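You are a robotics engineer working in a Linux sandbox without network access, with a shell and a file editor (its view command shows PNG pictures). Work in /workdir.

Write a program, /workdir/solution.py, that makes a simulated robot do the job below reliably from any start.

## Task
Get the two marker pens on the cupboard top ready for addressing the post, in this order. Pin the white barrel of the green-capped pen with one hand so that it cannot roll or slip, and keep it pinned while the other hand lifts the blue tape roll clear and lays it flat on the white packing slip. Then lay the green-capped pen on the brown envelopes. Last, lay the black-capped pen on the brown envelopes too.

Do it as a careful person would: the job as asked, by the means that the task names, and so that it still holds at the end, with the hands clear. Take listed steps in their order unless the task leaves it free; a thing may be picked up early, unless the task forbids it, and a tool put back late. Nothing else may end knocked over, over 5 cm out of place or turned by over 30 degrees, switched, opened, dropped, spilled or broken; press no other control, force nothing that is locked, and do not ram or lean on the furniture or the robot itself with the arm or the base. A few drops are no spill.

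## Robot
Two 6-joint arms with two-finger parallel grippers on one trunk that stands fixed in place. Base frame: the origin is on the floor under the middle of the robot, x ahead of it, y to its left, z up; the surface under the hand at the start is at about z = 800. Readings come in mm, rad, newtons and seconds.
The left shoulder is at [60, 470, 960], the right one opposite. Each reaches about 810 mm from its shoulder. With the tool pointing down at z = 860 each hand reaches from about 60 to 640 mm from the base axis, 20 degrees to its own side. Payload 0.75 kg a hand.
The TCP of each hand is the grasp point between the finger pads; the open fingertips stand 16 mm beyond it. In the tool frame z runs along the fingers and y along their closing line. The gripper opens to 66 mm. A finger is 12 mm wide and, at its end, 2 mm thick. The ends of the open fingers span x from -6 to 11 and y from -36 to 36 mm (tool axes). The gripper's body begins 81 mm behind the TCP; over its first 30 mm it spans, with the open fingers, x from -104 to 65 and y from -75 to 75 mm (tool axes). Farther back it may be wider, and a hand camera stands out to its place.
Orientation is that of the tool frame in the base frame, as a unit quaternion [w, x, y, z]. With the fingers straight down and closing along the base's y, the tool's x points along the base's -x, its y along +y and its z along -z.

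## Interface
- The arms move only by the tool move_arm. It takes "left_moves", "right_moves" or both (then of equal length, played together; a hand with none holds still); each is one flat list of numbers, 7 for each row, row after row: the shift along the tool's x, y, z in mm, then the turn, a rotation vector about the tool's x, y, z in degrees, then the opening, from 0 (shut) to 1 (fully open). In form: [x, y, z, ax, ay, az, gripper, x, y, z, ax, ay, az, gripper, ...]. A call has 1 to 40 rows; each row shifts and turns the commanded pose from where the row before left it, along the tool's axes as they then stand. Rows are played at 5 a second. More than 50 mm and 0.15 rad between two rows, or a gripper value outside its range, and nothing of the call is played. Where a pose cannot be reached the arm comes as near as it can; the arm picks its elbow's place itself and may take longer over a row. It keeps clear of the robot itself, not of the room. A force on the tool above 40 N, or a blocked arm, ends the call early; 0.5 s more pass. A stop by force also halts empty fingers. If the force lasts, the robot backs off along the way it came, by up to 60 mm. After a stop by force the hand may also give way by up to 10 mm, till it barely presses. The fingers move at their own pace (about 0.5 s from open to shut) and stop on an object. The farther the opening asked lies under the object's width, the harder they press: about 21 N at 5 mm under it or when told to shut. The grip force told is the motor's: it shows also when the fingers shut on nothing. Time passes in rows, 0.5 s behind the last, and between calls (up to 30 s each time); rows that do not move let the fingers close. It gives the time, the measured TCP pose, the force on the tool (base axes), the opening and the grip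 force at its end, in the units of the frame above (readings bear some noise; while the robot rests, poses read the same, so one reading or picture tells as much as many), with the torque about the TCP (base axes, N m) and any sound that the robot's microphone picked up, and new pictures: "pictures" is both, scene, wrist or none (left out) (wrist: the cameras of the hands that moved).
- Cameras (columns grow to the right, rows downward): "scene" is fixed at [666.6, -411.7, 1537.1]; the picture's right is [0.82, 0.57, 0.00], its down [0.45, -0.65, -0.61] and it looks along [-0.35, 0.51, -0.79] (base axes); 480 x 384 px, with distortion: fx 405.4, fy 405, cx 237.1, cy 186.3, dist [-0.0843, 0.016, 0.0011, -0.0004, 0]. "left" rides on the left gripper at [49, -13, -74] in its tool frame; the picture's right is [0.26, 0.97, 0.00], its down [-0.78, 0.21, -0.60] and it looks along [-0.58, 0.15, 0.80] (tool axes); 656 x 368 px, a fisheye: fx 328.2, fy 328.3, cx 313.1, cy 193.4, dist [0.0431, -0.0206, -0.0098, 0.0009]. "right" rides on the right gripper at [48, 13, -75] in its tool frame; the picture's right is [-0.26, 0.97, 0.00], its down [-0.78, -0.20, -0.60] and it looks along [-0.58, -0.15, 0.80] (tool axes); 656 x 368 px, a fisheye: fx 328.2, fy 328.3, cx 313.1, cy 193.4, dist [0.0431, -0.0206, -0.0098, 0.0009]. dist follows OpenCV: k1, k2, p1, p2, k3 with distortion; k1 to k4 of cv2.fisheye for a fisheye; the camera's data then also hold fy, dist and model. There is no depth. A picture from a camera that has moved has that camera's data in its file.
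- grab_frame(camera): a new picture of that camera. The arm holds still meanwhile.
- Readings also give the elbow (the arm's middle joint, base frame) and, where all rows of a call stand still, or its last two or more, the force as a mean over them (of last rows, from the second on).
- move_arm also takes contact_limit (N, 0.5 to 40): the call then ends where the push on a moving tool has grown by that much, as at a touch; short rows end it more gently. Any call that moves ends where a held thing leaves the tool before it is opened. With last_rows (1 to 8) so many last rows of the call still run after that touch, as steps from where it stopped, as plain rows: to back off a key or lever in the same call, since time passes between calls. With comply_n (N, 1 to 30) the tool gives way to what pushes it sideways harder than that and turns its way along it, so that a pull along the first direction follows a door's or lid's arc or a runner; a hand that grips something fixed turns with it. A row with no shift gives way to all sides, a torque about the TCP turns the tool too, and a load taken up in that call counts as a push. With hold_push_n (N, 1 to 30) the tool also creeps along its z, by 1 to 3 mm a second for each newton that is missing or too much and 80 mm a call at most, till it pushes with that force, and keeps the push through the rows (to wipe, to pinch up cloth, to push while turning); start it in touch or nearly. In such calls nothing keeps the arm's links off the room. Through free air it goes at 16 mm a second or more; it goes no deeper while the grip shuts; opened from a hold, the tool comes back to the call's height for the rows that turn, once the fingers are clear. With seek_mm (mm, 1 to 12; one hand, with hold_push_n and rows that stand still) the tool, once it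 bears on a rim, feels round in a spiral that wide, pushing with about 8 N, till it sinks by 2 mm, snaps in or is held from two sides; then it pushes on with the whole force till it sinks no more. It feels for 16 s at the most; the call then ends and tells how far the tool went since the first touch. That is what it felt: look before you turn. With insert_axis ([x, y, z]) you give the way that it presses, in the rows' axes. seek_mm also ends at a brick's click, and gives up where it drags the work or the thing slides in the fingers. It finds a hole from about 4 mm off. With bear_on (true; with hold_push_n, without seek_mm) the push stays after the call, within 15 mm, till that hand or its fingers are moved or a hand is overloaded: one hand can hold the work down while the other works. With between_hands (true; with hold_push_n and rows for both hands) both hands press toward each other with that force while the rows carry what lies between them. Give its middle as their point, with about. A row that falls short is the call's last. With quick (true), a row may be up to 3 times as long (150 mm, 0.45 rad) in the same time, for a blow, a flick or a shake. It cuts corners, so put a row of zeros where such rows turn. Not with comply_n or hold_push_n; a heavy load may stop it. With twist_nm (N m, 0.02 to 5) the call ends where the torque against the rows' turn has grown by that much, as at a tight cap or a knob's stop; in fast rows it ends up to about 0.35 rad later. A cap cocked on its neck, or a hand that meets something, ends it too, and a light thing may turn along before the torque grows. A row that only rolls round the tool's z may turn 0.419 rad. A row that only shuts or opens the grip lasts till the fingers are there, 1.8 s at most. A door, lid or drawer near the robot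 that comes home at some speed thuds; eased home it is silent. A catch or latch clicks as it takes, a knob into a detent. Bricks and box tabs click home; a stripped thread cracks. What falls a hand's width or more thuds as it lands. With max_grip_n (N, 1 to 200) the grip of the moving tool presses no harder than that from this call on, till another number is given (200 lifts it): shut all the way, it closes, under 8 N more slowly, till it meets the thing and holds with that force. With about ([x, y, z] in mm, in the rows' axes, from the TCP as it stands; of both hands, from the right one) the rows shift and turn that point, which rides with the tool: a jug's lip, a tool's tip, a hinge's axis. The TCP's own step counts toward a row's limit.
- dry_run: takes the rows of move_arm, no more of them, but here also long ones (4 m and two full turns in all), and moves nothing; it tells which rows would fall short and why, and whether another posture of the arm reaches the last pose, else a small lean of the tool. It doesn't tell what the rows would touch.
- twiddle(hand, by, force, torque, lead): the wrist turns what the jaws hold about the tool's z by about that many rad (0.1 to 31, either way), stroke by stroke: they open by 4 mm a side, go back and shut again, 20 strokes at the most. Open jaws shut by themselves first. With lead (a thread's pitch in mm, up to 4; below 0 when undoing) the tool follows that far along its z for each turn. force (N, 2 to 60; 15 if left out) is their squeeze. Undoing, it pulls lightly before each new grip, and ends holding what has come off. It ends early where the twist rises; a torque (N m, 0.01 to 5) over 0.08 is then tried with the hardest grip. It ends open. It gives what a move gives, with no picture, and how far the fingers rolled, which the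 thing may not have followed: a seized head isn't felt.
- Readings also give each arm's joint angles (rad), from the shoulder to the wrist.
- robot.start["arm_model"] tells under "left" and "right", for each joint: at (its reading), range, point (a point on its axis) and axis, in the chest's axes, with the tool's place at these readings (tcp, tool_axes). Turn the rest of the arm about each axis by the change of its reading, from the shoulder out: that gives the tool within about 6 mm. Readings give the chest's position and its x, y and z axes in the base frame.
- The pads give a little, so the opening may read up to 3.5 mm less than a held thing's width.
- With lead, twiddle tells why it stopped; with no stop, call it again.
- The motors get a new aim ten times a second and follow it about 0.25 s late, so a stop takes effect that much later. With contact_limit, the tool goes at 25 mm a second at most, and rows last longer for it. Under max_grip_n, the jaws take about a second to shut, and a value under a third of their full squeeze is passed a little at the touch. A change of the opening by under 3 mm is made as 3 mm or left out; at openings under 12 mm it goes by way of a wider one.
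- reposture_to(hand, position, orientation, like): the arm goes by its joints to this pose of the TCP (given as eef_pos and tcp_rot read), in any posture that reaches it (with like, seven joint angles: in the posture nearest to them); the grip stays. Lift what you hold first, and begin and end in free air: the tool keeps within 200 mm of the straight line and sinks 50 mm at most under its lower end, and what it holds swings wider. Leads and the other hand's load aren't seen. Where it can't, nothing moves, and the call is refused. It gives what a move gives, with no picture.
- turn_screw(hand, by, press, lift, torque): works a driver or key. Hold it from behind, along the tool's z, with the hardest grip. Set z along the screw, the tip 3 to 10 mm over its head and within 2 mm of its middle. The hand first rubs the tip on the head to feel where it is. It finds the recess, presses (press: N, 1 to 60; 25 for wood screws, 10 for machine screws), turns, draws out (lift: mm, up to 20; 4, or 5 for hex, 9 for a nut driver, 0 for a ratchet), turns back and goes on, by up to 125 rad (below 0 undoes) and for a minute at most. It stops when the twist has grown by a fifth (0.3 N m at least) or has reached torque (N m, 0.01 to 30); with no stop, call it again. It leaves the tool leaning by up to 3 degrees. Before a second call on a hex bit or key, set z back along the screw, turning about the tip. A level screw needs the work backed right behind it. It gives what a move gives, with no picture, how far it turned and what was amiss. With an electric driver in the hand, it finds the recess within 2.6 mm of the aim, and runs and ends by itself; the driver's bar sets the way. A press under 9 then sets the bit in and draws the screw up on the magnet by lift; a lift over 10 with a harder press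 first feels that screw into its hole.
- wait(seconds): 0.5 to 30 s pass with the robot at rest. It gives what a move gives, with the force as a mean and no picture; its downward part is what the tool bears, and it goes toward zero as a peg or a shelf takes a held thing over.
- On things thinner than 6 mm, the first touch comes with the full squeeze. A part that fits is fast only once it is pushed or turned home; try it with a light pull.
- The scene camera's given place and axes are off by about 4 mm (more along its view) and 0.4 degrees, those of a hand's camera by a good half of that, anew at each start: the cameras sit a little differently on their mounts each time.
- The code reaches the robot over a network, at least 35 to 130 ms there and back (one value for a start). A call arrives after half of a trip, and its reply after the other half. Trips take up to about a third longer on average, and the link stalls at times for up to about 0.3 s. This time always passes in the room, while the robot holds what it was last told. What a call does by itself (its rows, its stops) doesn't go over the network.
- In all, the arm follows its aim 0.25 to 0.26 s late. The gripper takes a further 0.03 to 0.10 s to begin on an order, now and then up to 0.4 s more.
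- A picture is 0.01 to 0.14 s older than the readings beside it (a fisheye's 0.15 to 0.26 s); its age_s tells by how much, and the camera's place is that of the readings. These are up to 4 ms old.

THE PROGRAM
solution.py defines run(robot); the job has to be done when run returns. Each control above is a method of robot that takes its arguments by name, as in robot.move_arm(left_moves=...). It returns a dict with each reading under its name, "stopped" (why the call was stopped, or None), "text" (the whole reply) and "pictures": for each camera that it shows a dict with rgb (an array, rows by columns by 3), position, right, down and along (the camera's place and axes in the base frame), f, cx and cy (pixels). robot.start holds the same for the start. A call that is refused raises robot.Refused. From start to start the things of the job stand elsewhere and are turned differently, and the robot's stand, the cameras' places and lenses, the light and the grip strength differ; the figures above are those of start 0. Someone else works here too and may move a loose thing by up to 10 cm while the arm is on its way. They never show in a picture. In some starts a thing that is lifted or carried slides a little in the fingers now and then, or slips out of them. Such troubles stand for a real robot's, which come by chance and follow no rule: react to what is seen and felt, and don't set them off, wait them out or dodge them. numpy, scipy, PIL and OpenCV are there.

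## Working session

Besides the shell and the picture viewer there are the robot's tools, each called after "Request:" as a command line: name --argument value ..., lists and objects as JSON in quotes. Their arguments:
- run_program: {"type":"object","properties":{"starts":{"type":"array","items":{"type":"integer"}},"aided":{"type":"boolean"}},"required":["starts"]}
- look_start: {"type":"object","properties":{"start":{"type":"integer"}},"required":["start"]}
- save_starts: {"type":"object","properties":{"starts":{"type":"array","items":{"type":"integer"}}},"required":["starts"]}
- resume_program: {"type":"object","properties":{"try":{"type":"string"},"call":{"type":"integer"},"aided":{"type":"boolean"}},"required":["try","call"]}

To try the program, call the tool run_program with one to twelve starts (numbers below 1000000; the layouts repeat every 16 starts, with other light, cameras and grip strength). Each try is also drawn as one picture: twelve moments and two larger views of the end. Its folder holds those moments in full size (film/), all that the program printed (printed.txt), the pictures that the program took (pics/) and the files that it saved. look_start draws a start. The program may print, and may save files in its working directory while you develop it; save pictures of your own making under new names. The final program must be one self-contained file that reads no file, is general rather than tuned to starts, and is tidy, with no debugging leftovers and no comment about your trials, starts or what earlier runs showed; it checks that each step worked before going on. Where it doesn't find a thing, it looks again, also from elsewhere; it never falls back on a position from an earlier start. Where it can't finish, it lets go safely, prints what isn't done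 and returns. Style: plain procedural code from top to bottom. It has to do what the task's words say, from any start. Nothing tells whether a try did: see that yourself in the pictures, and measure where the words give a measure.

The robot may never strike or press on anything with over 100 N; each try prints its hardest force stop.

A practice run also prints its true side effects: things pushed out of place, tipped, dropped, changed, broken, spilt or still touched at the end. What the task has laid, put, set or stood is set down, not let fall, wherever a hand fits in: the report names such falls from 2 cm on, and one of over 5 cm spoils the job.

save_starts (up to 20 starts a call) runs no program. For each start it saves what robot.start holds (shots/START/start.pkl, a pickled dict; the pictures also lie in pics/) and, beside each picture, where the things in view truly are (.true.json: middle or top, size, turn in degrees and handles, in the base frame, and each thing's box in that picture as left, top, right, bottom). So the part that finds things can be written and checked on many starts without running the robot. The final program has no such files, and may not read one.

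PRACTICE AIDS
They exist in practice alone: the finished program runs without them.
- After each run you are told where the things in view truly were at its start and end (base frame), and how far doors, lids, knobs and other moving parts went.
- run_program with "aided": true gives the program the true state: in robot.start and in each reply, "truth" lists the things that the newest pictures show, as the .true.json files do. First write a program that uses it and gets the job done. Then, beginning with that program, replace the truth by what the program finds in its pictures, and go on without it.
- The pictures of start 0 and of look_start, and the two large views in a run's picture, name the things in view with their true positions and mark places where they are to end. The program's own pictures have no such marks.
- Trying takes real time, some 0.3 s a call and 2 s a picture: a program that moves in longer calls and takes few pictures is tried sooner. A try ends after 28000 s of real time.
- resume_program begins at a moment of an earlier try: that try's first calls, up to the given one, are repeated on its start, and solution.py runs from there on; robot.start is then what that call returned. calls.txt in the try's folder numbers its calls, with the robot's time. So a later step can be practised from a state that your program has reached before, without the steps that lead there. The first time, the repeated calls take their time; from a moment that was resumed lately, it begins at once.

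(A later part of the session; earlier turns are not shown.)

View /workdir/dev/scene0.png

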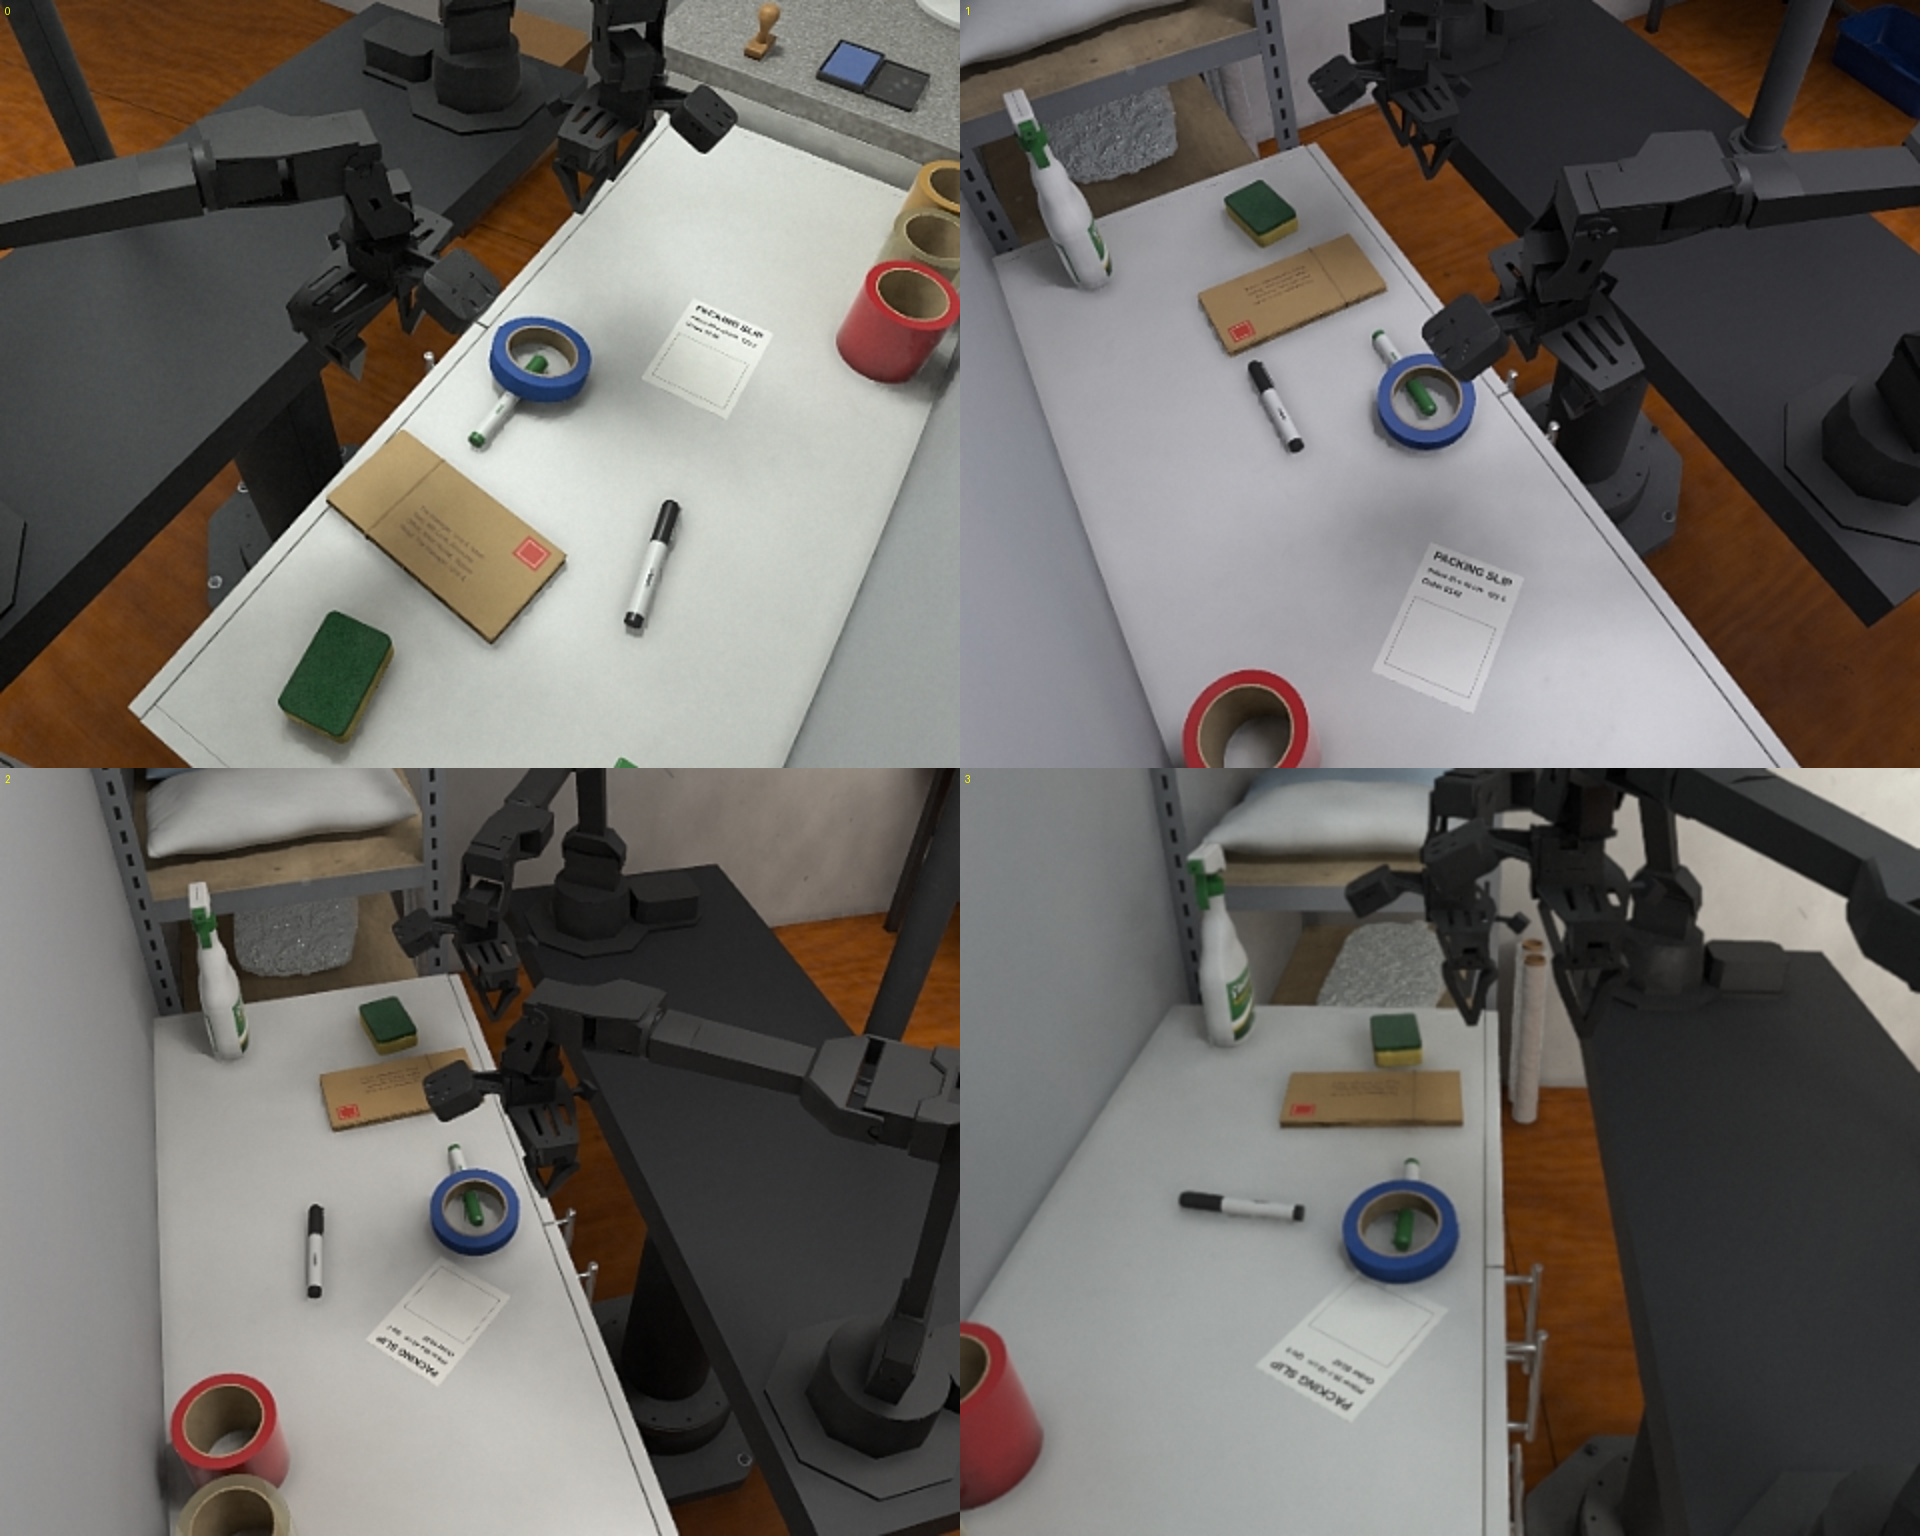

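View /workdir/dev/scene1.png

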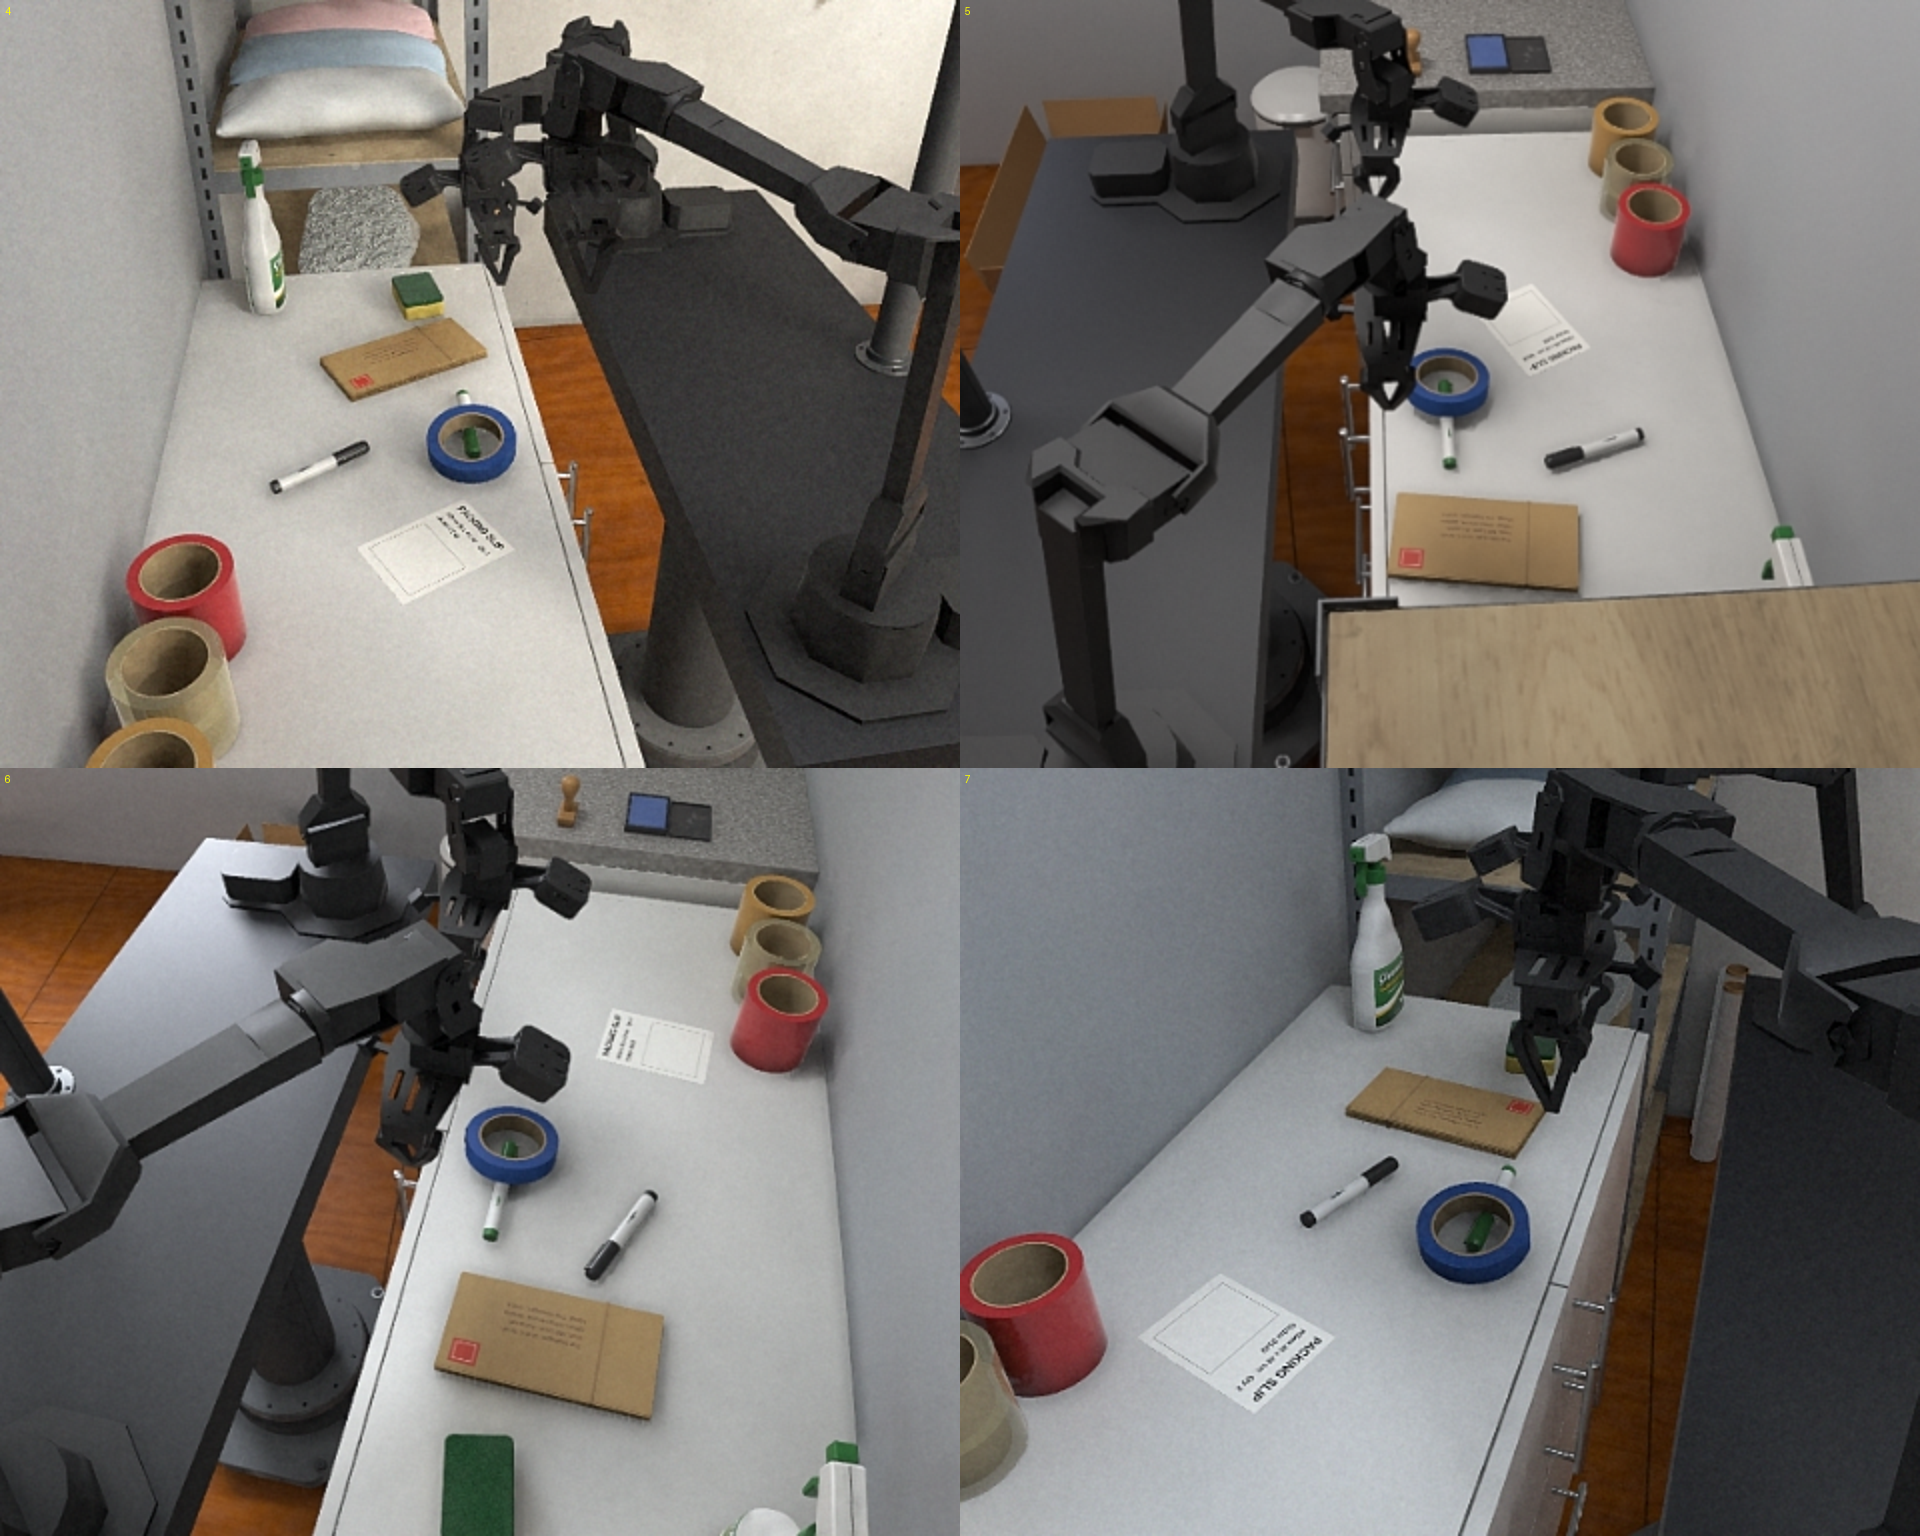

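View /workdir/dev/scene2.png

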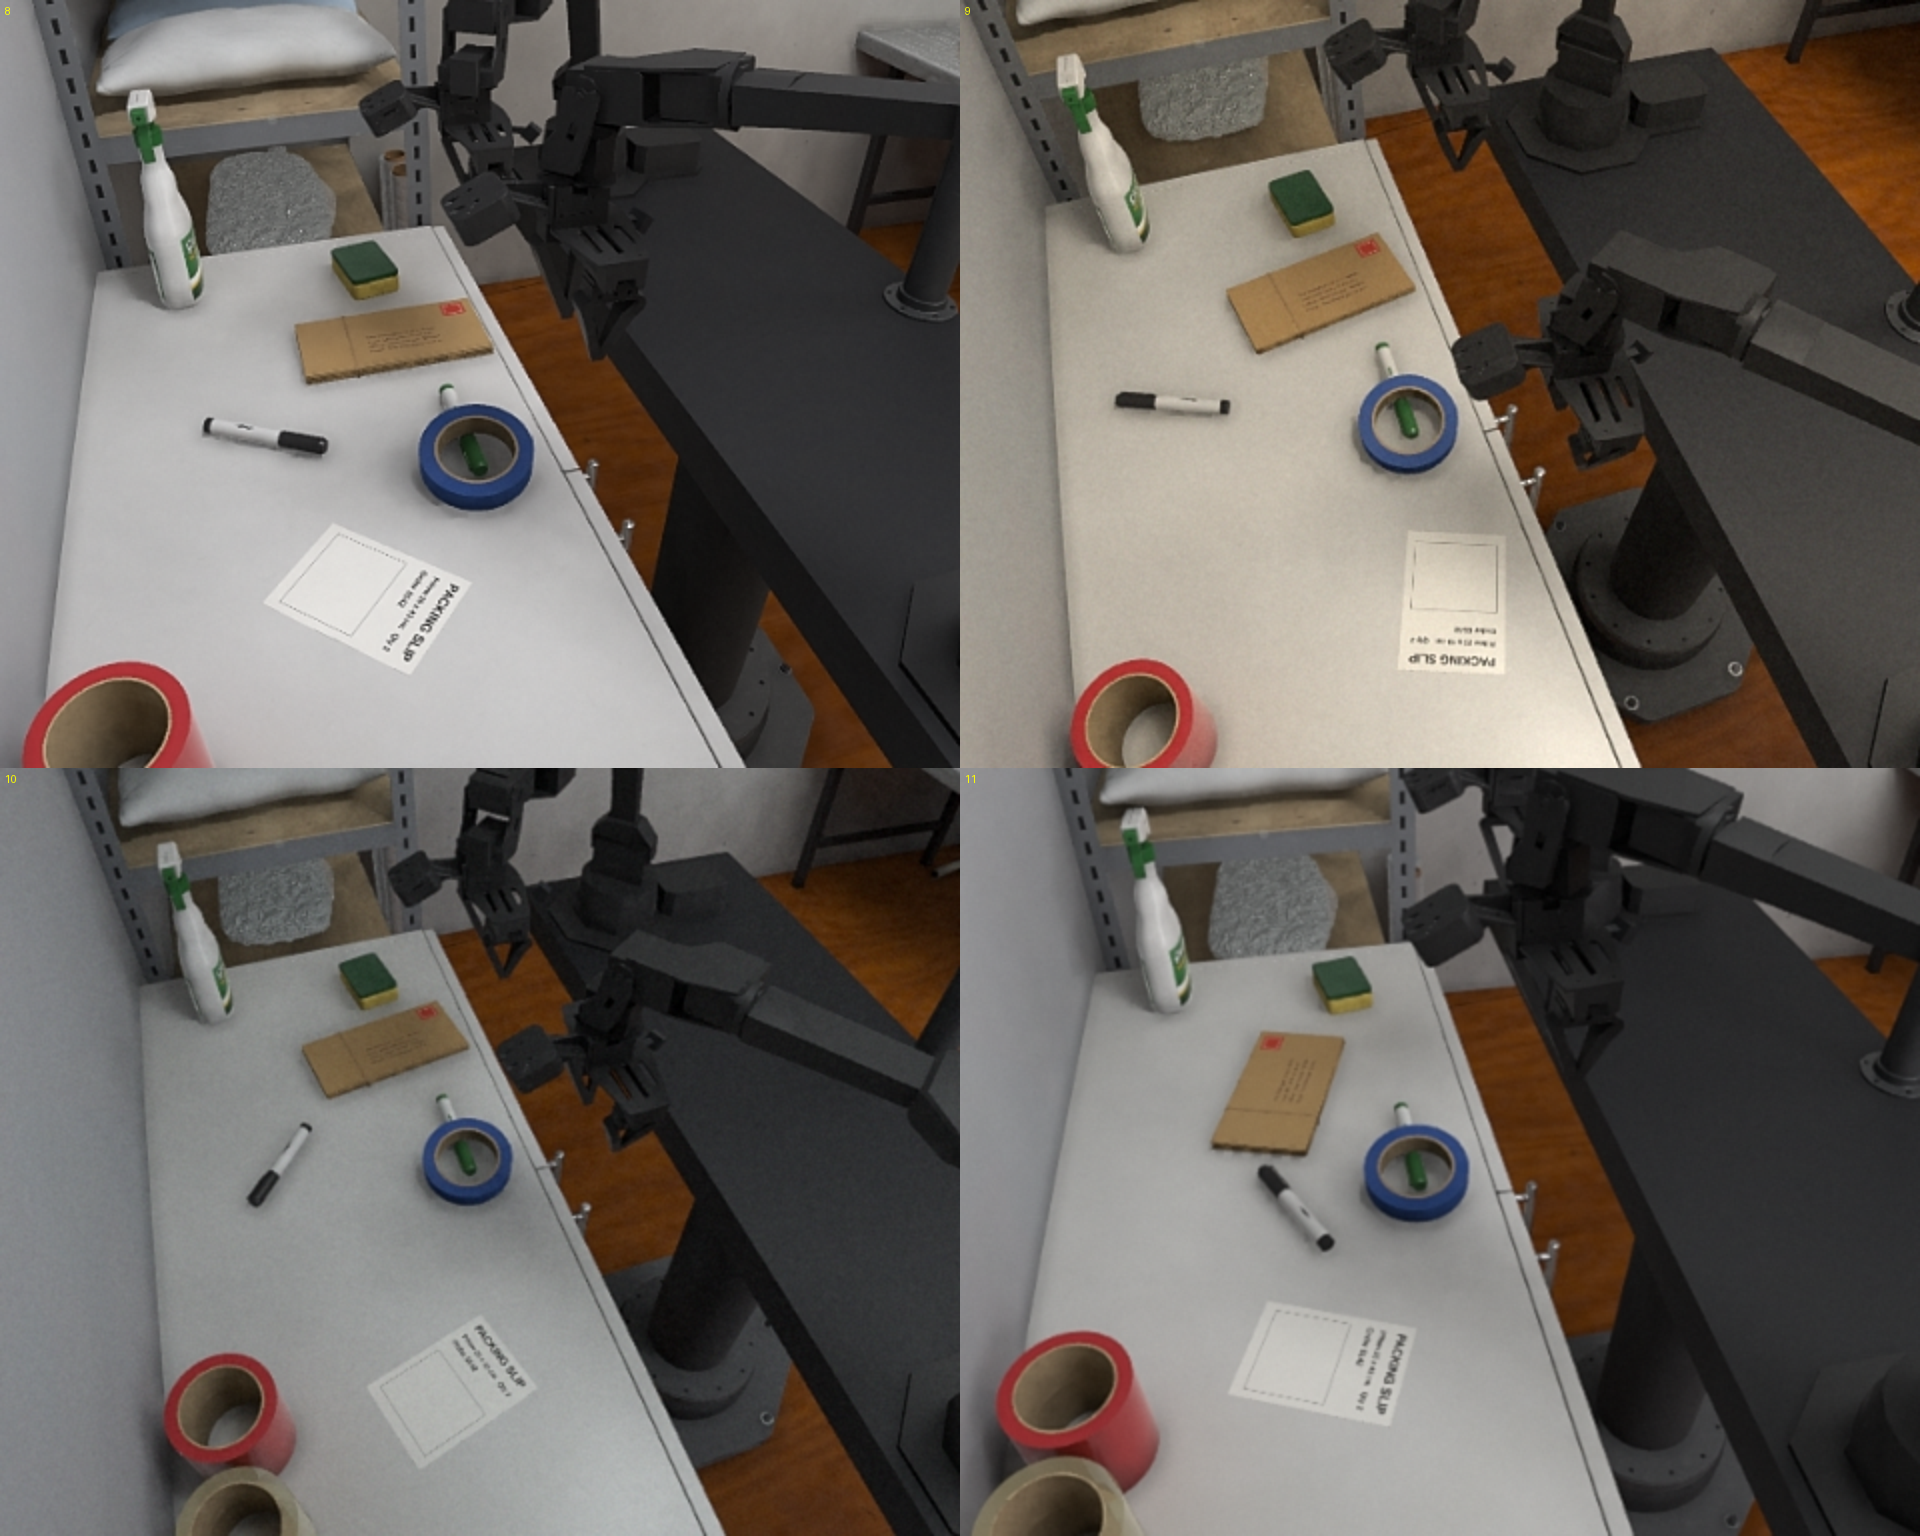

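View /workdir/dev/scene3.png

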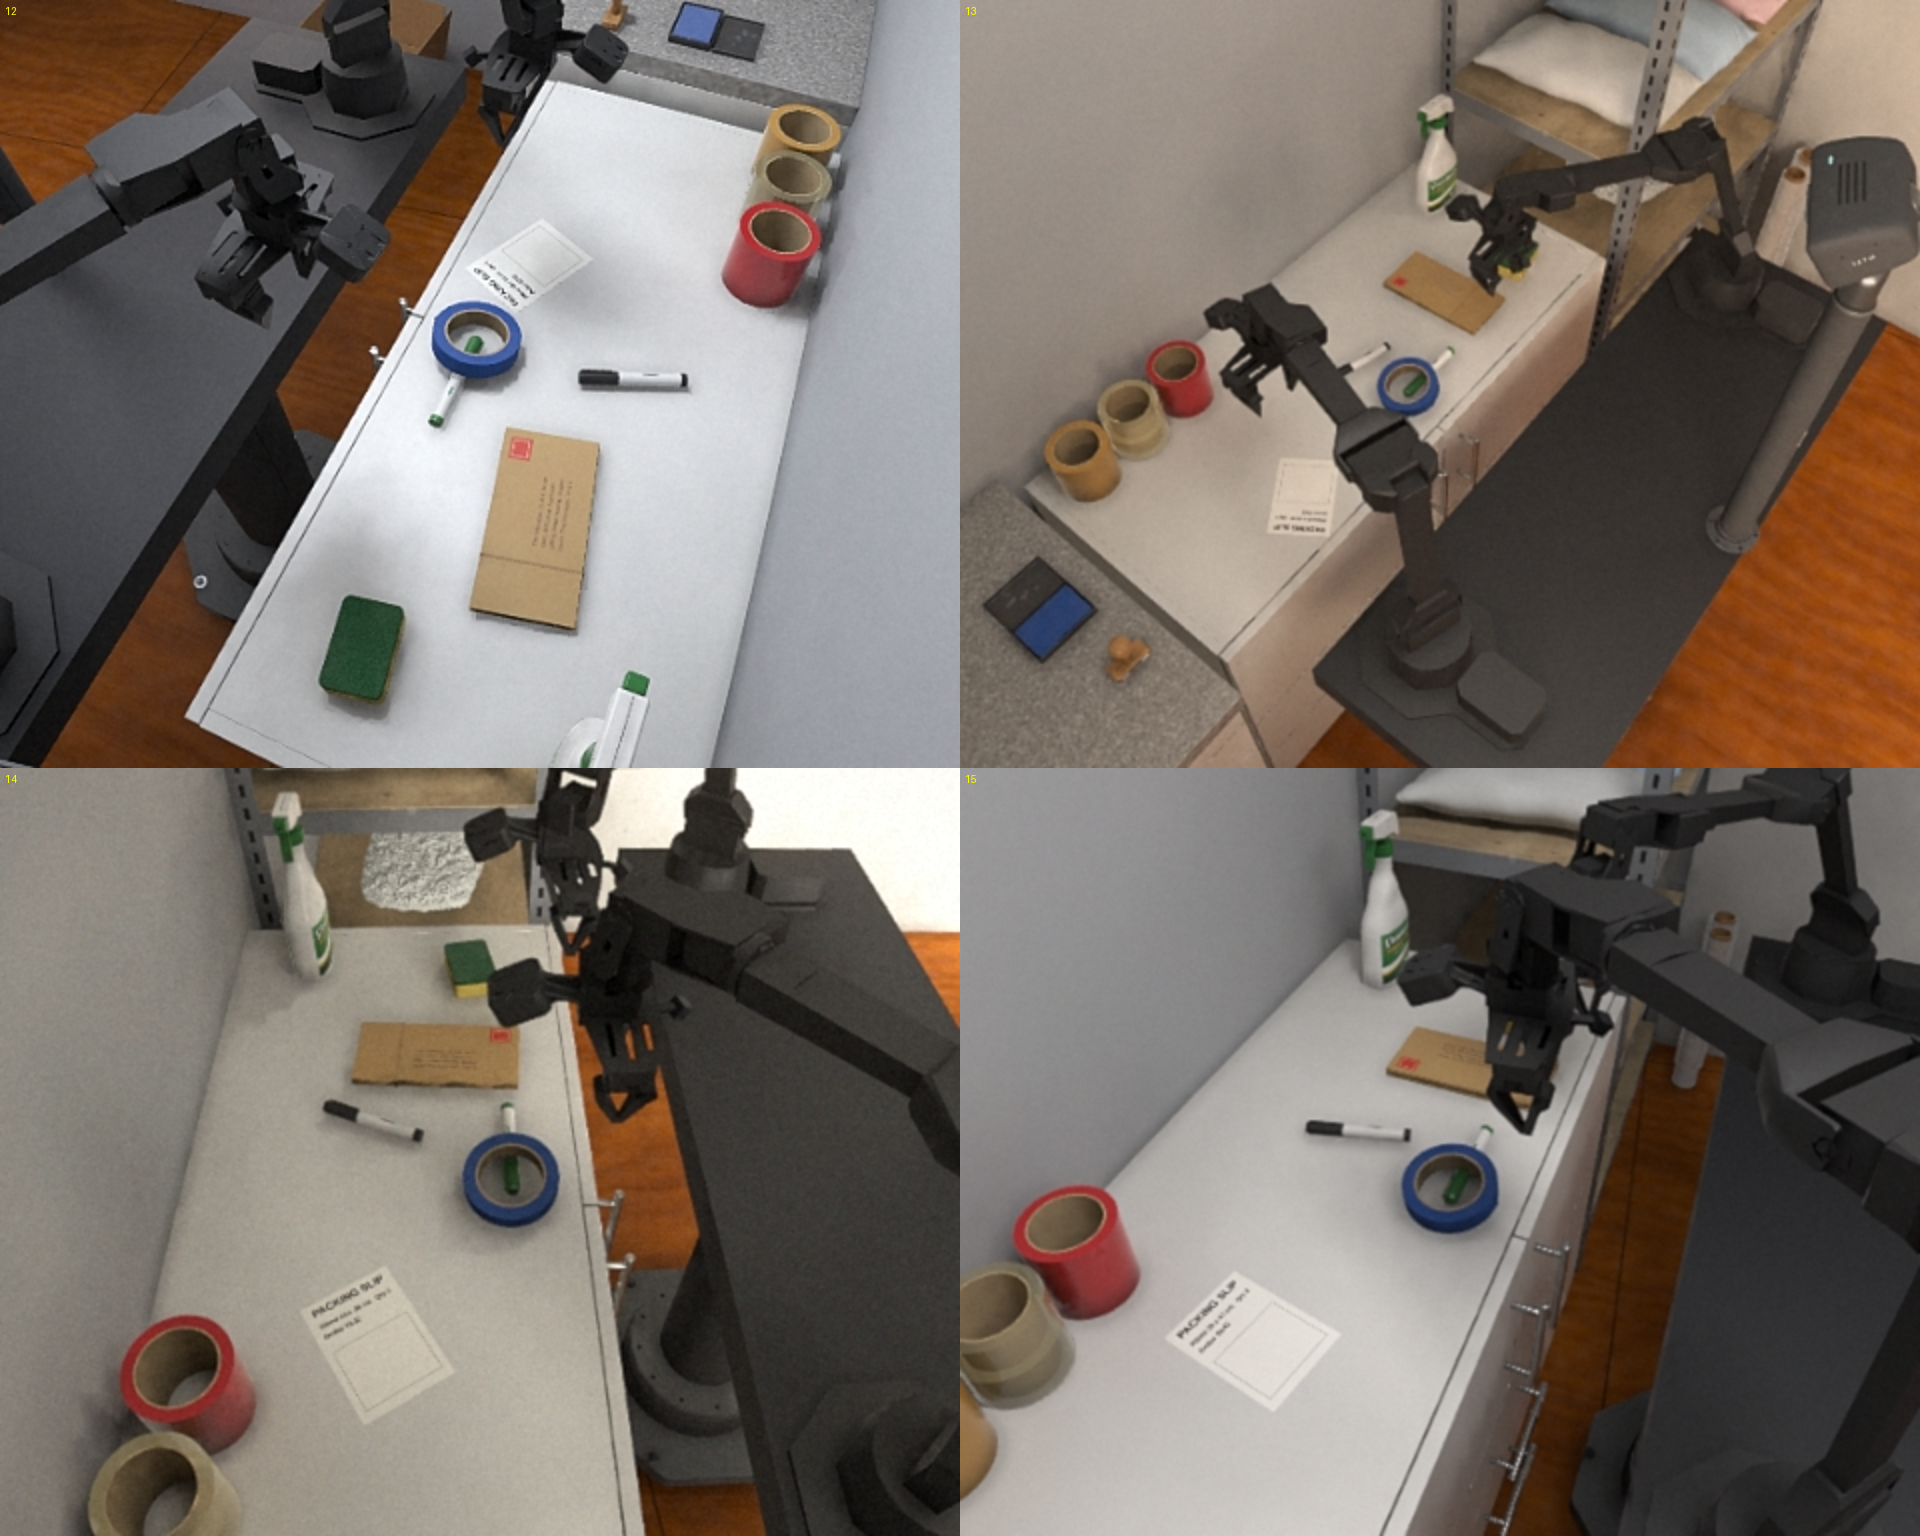

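```bash
cd /workdir
cat > solution.py <<'E'
import pickle
import numpy as np
from scipy.spatial.transform import Rotation as Rot

def rot(q):
    return Rot.from_quat([q[1], q[2], q[3], q[0]]).as_matrix()

def run(robot):
    log = []
    s = robot.start
    log.append(('start', s))
    print(s.keys())
    cmd = {h: [np.array(s[h + '_eef_pos']), rot(s[h + '_tcp_rot'])] for h in ('left', 'right')}
    def go(h, p, R, g, tag, pics='wrist', hold=0, **kw):
        p0, R0 = cmd[h]
        rv = Rot.from_matrix(R0.T @ R).as_rotvec()
        n = int(max(1, np.ceil(np.linalg.norm(p - p0) / 25), np.ceil(np.linalg.norm(rv) / 0.12)))
        rows = []
        Rk = R0
        for k in range(n):
            rows += list(Rk.T @ (p - p0) / n) + list(np.degrees(rv / n)) + [g]
            Rk = Rk @ Rot.from_rotvec(rv / n).as_matrix()
        rows += [0, 0, 0, 0, 0, 0, g] * hold
        r = robot.move_arm(**{h + '_moves': [float(v) for v in rows]}, pictures=pics, **kw)
        cmd[h] = [np.array(p, float), R]
        e = np.array(r[h + '_eef_pos']) - p
        er = np.degrees(Rot.from_matrix(rot(r[h + '_tcp_rot']) @ R.T).as_rotvec())
        print(tag, h, 't', r['clock'], 'err', e.round(1), er.round(1), 'F', r[h + '_contact_force'], 'w', r[h + '_width'], r[h + '_finger_force'], r['stopped'])
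        log.append((tag, r))
        return r
    p, R = cmd['right']
    r = go('right', p, R, 1, 'still', 'none')
    print(r['text']); print(r.keys())
    go('right', p, R, 1, 'still', 'none')
    go('right', p + [60, -30, 0], R, 1, 'a', 'none')
    go('right', p + [60, -30, 0], R, 1, 'still', 'none')
    go('right', p + [60, -30, 0], R, 1, 'still', 'none')
    go('right', p + [60, -30, -50], R, 1, 'down', 'none')
    go('right', p + [60, -30, -50], R, 1, 'still', 'none')
    go('right', p + [60, -30, -20], R, 1, 'up', 'none')
    for k in range(1, 6):
        go('right', p + [60 + 2 * k, -30, -20], R, 1, 'x+2', 'none')
    for k in range(1, 6):
        go('right', p + [70 - 2 * k, -30, -20], R, 1, 'x-2', 'none')
    for k in range(1, 6):
        go('right', p + [60, -30, -20 - 2 * k], R, 1, 'z-2', 'none')
    q = p + [60, -30, -30]
    for g in (1, 0.6, 0.3, 0):
        r = go('right', q, R, g, 'grip%g' % g, 'both', hold=3)
    print(r['text'])
    print(r['truth'] if 'truth' in r else None)
    d = robot.dry_run(right_moves=[-400, 0, 0, 0, 0, 0, 1])
    print(d)
    d = robot.dry_run(right_moves=[-40, 0, 0, 0, 0, 0, 1])
    print(d)
    f = robot.grab_frame(camera='right')
    print(f.keys(), f.get('text'))
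    down = np.array([[-1., 0, 0], [0, 1, 0], [0, 0, -1]])
    def pose(yaw, pitch):
        return Rot.from_euler('z', yaw, degrees=True).as_matrix() @ down @ Rot.from_euler('y', pitch, degrees=True).as_matrix()
    go('left', np.array([400., 300, 960]), pose(0, 0), 1, 'l1', 'both', hold=2)
    go('right', np.array([400., -20, 920]), pose(90, -25), 1, 'r1', 'both', hold=2)
    go('right', np.array([400., -10, 870]), pose(90, -25), 1, 'r2', 'both', hold=2)
    go('right', np.array([400., -5, 850]), pose(90, -25), 1, 'r3', 'both', hold=2)
    go('left', np.array([400., 165, 900]), pose(0, 0), 0.7, 'l2', 'both', hold=2)
    pickle.dump(log, open('log.pkl', 'wb'))
E
```

```text
(no output)
```

Request:
run_program --starts '[0]' --aided true

```text
start 0: the program ran to its end; ended at 36 s after 35 calls; force stops 0; side effects: none; picture: runs/002_start0/film.png
truly, at the start (base frame, mm): marker pen middle [400.0, 39.0, 809.0], turned 90.0 degrees; masking tape middle [401.0, 98.0, 822.0], turned -89.0 degrees; packing slip middle [554.0, 229.0, 800.0], turned 1.0 degrees; bundle of envelopes middle [429.0, -128.0, 807.0], turned -7.0 degrees; marker pen middle [619.0, -43.0, 809.0], turned 101.0 degrees; sponge middle [440.0, -300.0, 816.0]; right packing cupboard door middle [307.0, -153.0, 640.0], turned to 0.0 degrees (shut 0.0, open 108.0); packing tape roll middle [720.0, 356.0, 872.0], turned -90.0 degrees; packing tape roll middle [720.0, 356.0, 824.0], turned -90.0 degrees; spray bottle trigger middle [680.0, -303.0, 1025.0], turned to -0.0 degrees (shut 0.0, open 20.0); left packing cupboard door middle [307.0, 393.0, 640.0], turned to 0.0 degrees (shut 0.0, open 108.0); spray bottle middle [680.0, -340.0, 935.0], turned -90.0 degrees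; packing tape roll middle [720.0, 468.0, 872.0], turned -90.0 degrees
truly, at the end (base frame, mm): marker pen middle [400.0, 39.0, 809.0], turned 90.0 degrees; masking tape middle [401.0, 98.0, 822.0], turned -89.0 degrees; packing slip middle [554.0, 229.0, 800.0], turned 1.0 degrees; bundle of envelopes middle [429.0, -128.0, 807.0], turned -7.0 degrees; marker pen middle [619.0, -43.0, 809.0], turned 101.0 degrees; right packing cupboard door middle [307.0, -153.0, 640.0], turned to 0.0 degrees (shut 0.0, open 108.0); sponge middle [440.0, -300.0, 816.0]; left packing cupboard door middle [307.0, 393.0, 640.0], turned to 0.0 degrees (shut 0.0, open 108.0); packing tape roll middle [720.0, 356.0, 872.0], turned -90.0 degrees; packing tape roll middle [720.0, 356.0, 824.0], turned -90.0 degrees; spray bottle middle [680.0, -340.0, 935.0], turned -90.0 degrees; packing tape roll middle [720.0, 468.0, 872.0], turned -90.0 degrees; packing tape roll middle [720.0, 468.0, 824.0], turned -90.0 degrees
truly, parts that move: right packing cupboard door turns from 0 (shut) to 108 (open) degrees: 0 at the start, 0 to 0 on the way, 0 at the end; spray bottle trigger turns from 0 (shut) to 20 (open) degrees: -0 at the start, -0 to -0 on the way, -0 at the end; left packing cupboard door turns from 0 (shut) to 108 (open) degrees: 0 at the start, 0 to 0 on the way, 0 at the end
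very row is in reach': '', 'truth': [{'name': 'marker pen', 'centre': [400.0, 39.0, 809.0], 'size': [135.0, 20.0, 18.0], 'yaw': 90.0, 'tilt': 0, 'foot_top_z': [800.0, 818.0]}, {'name': 'masking tape', 'centre': [401.0, 98.0, 822.0], 'size': [112.0, 112.0, 25.0], 'yaw': -89.0, 'tilt': 11, 'foot_top_z': [797.0, 847.0]}, {'name': 'packing slip', 'centre': [554.0, 229.0, 800.0], 'size': [105.0, 148.0, 0.0], 'yaw': 1.0, 'tilt': 0, 'foot_top_z': [800.0, 800.0]}, {'name': 'bundle of envelopes', 'centre': [429.0, -128.0, 807.0], 'size': [224.0, 114.0, 14.0], 'yaw': -7.0, 'tilt': 0, 'foot_top_z': [800.0, 814.0]}, {'name': 'marker pen', 'centre': [619.0, -43.0, 809.0], 'size': [135.0, 20.0, 18.0], 'yaw': 101.0, 'tilt': 0, 'foot_top_z': [800.0, 818.0]}, {'name': 'sponge', 'centre': [440.0, -300.0, 816.0], 'corners': [[477.0, -339.0, 803.0], [462.0, -251.0, 803.0], [403.0, -261.0, 803.0], [418.0, -349.0, 817.0]], 'top_z': 832.0}, {'name': 'right packing cupboard door', 'centre': [307.0, -153.0, 640.0], 'handles': [[260.0, 73.0, 670.0]], 'moves': 'turns', 'axis': [0.0, 0.0, 1.0], 'pivot': [298.0, -429.0, 640.0], 'now': 0.0, 'shut_open': [0.0, 108.0]}, {'name': 'spray bottle', 'centre': [680.0, -340.0, 935.0], 'size': [111.0, 58.0, 270.0], 'yaw': -90.0, 'tilt': 0, 'foot_top_z': [800.0, 1070.0]}, {'name': 'packing tape roll', 'centre': [720.0, 356.0, 872.0], 'size': [104.0, 104.0, 48.0], 'yaw': -90.0, 'tilt': 0, 'foot_top_z': [848.0, 896.0]}, {'name': 'packing tape roll', 'centre': [720.0, 356.0, 824.0], 'size': [104.0, 104.0, 48.0], 'yaw': -90.0, 'tilt': 0, 'foot_top_z': [800.0, 848.0]}, {'name': 'left packing cupboard door', 'centre': [307.0, 393.0, 640.0], 'handles': [[260.0, 166.0, 670.0]], 'moves': 'turns', 'axis': [0.0, 0.0, -1.0], 'pivot': [298.0, 668.0, 640.0], 'now': 0.0, 'shut_open':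 [0.0, 108.0]}, {'name': 'packing tape roll', 'centre': [720.0, 468.0, 872.0], 'size': [104.0, 104.0, 48.0], 'yaw': -90.0, 'tilt': 0, 'foot_top_z': [848.0, 896.0]}], 'pictures': {}}
dict_keys(['stopped', 'text', 'taken', 'truth', 'pictures']) taken
l1 left t 27.5 err [ 0.9 -1.5 -5.8] [ 0.3  0.8 -0.1] F [15.4, -8.5, 1.1] w 66.0 0.0 None
r1 right t 31.3 err [-2.8  0.7  3.8] [-0.  -0.1  0.4] F [-7.4, -7.4, 1.4] w 65.6 0.0 None
r2 right t 32.9 err [2.9 1.7 8.4] [ 0.4 -0.4  0.1] F [2.4, 1.1, 6.0] w 65.6 0.0 None
r3 right t 34.1 err [2.5 1.  7.5] [ 0.3 -0.4  0.2] F [-0.4, -1.3, 4.9] w 65.6 0.1 None
l2 left t 36.3 err [-1.4  1.8  4.3] [-0.2 -0.3  0. ] F [-12.7, 11.8, -1.9] w 45.9 0.2 None
```

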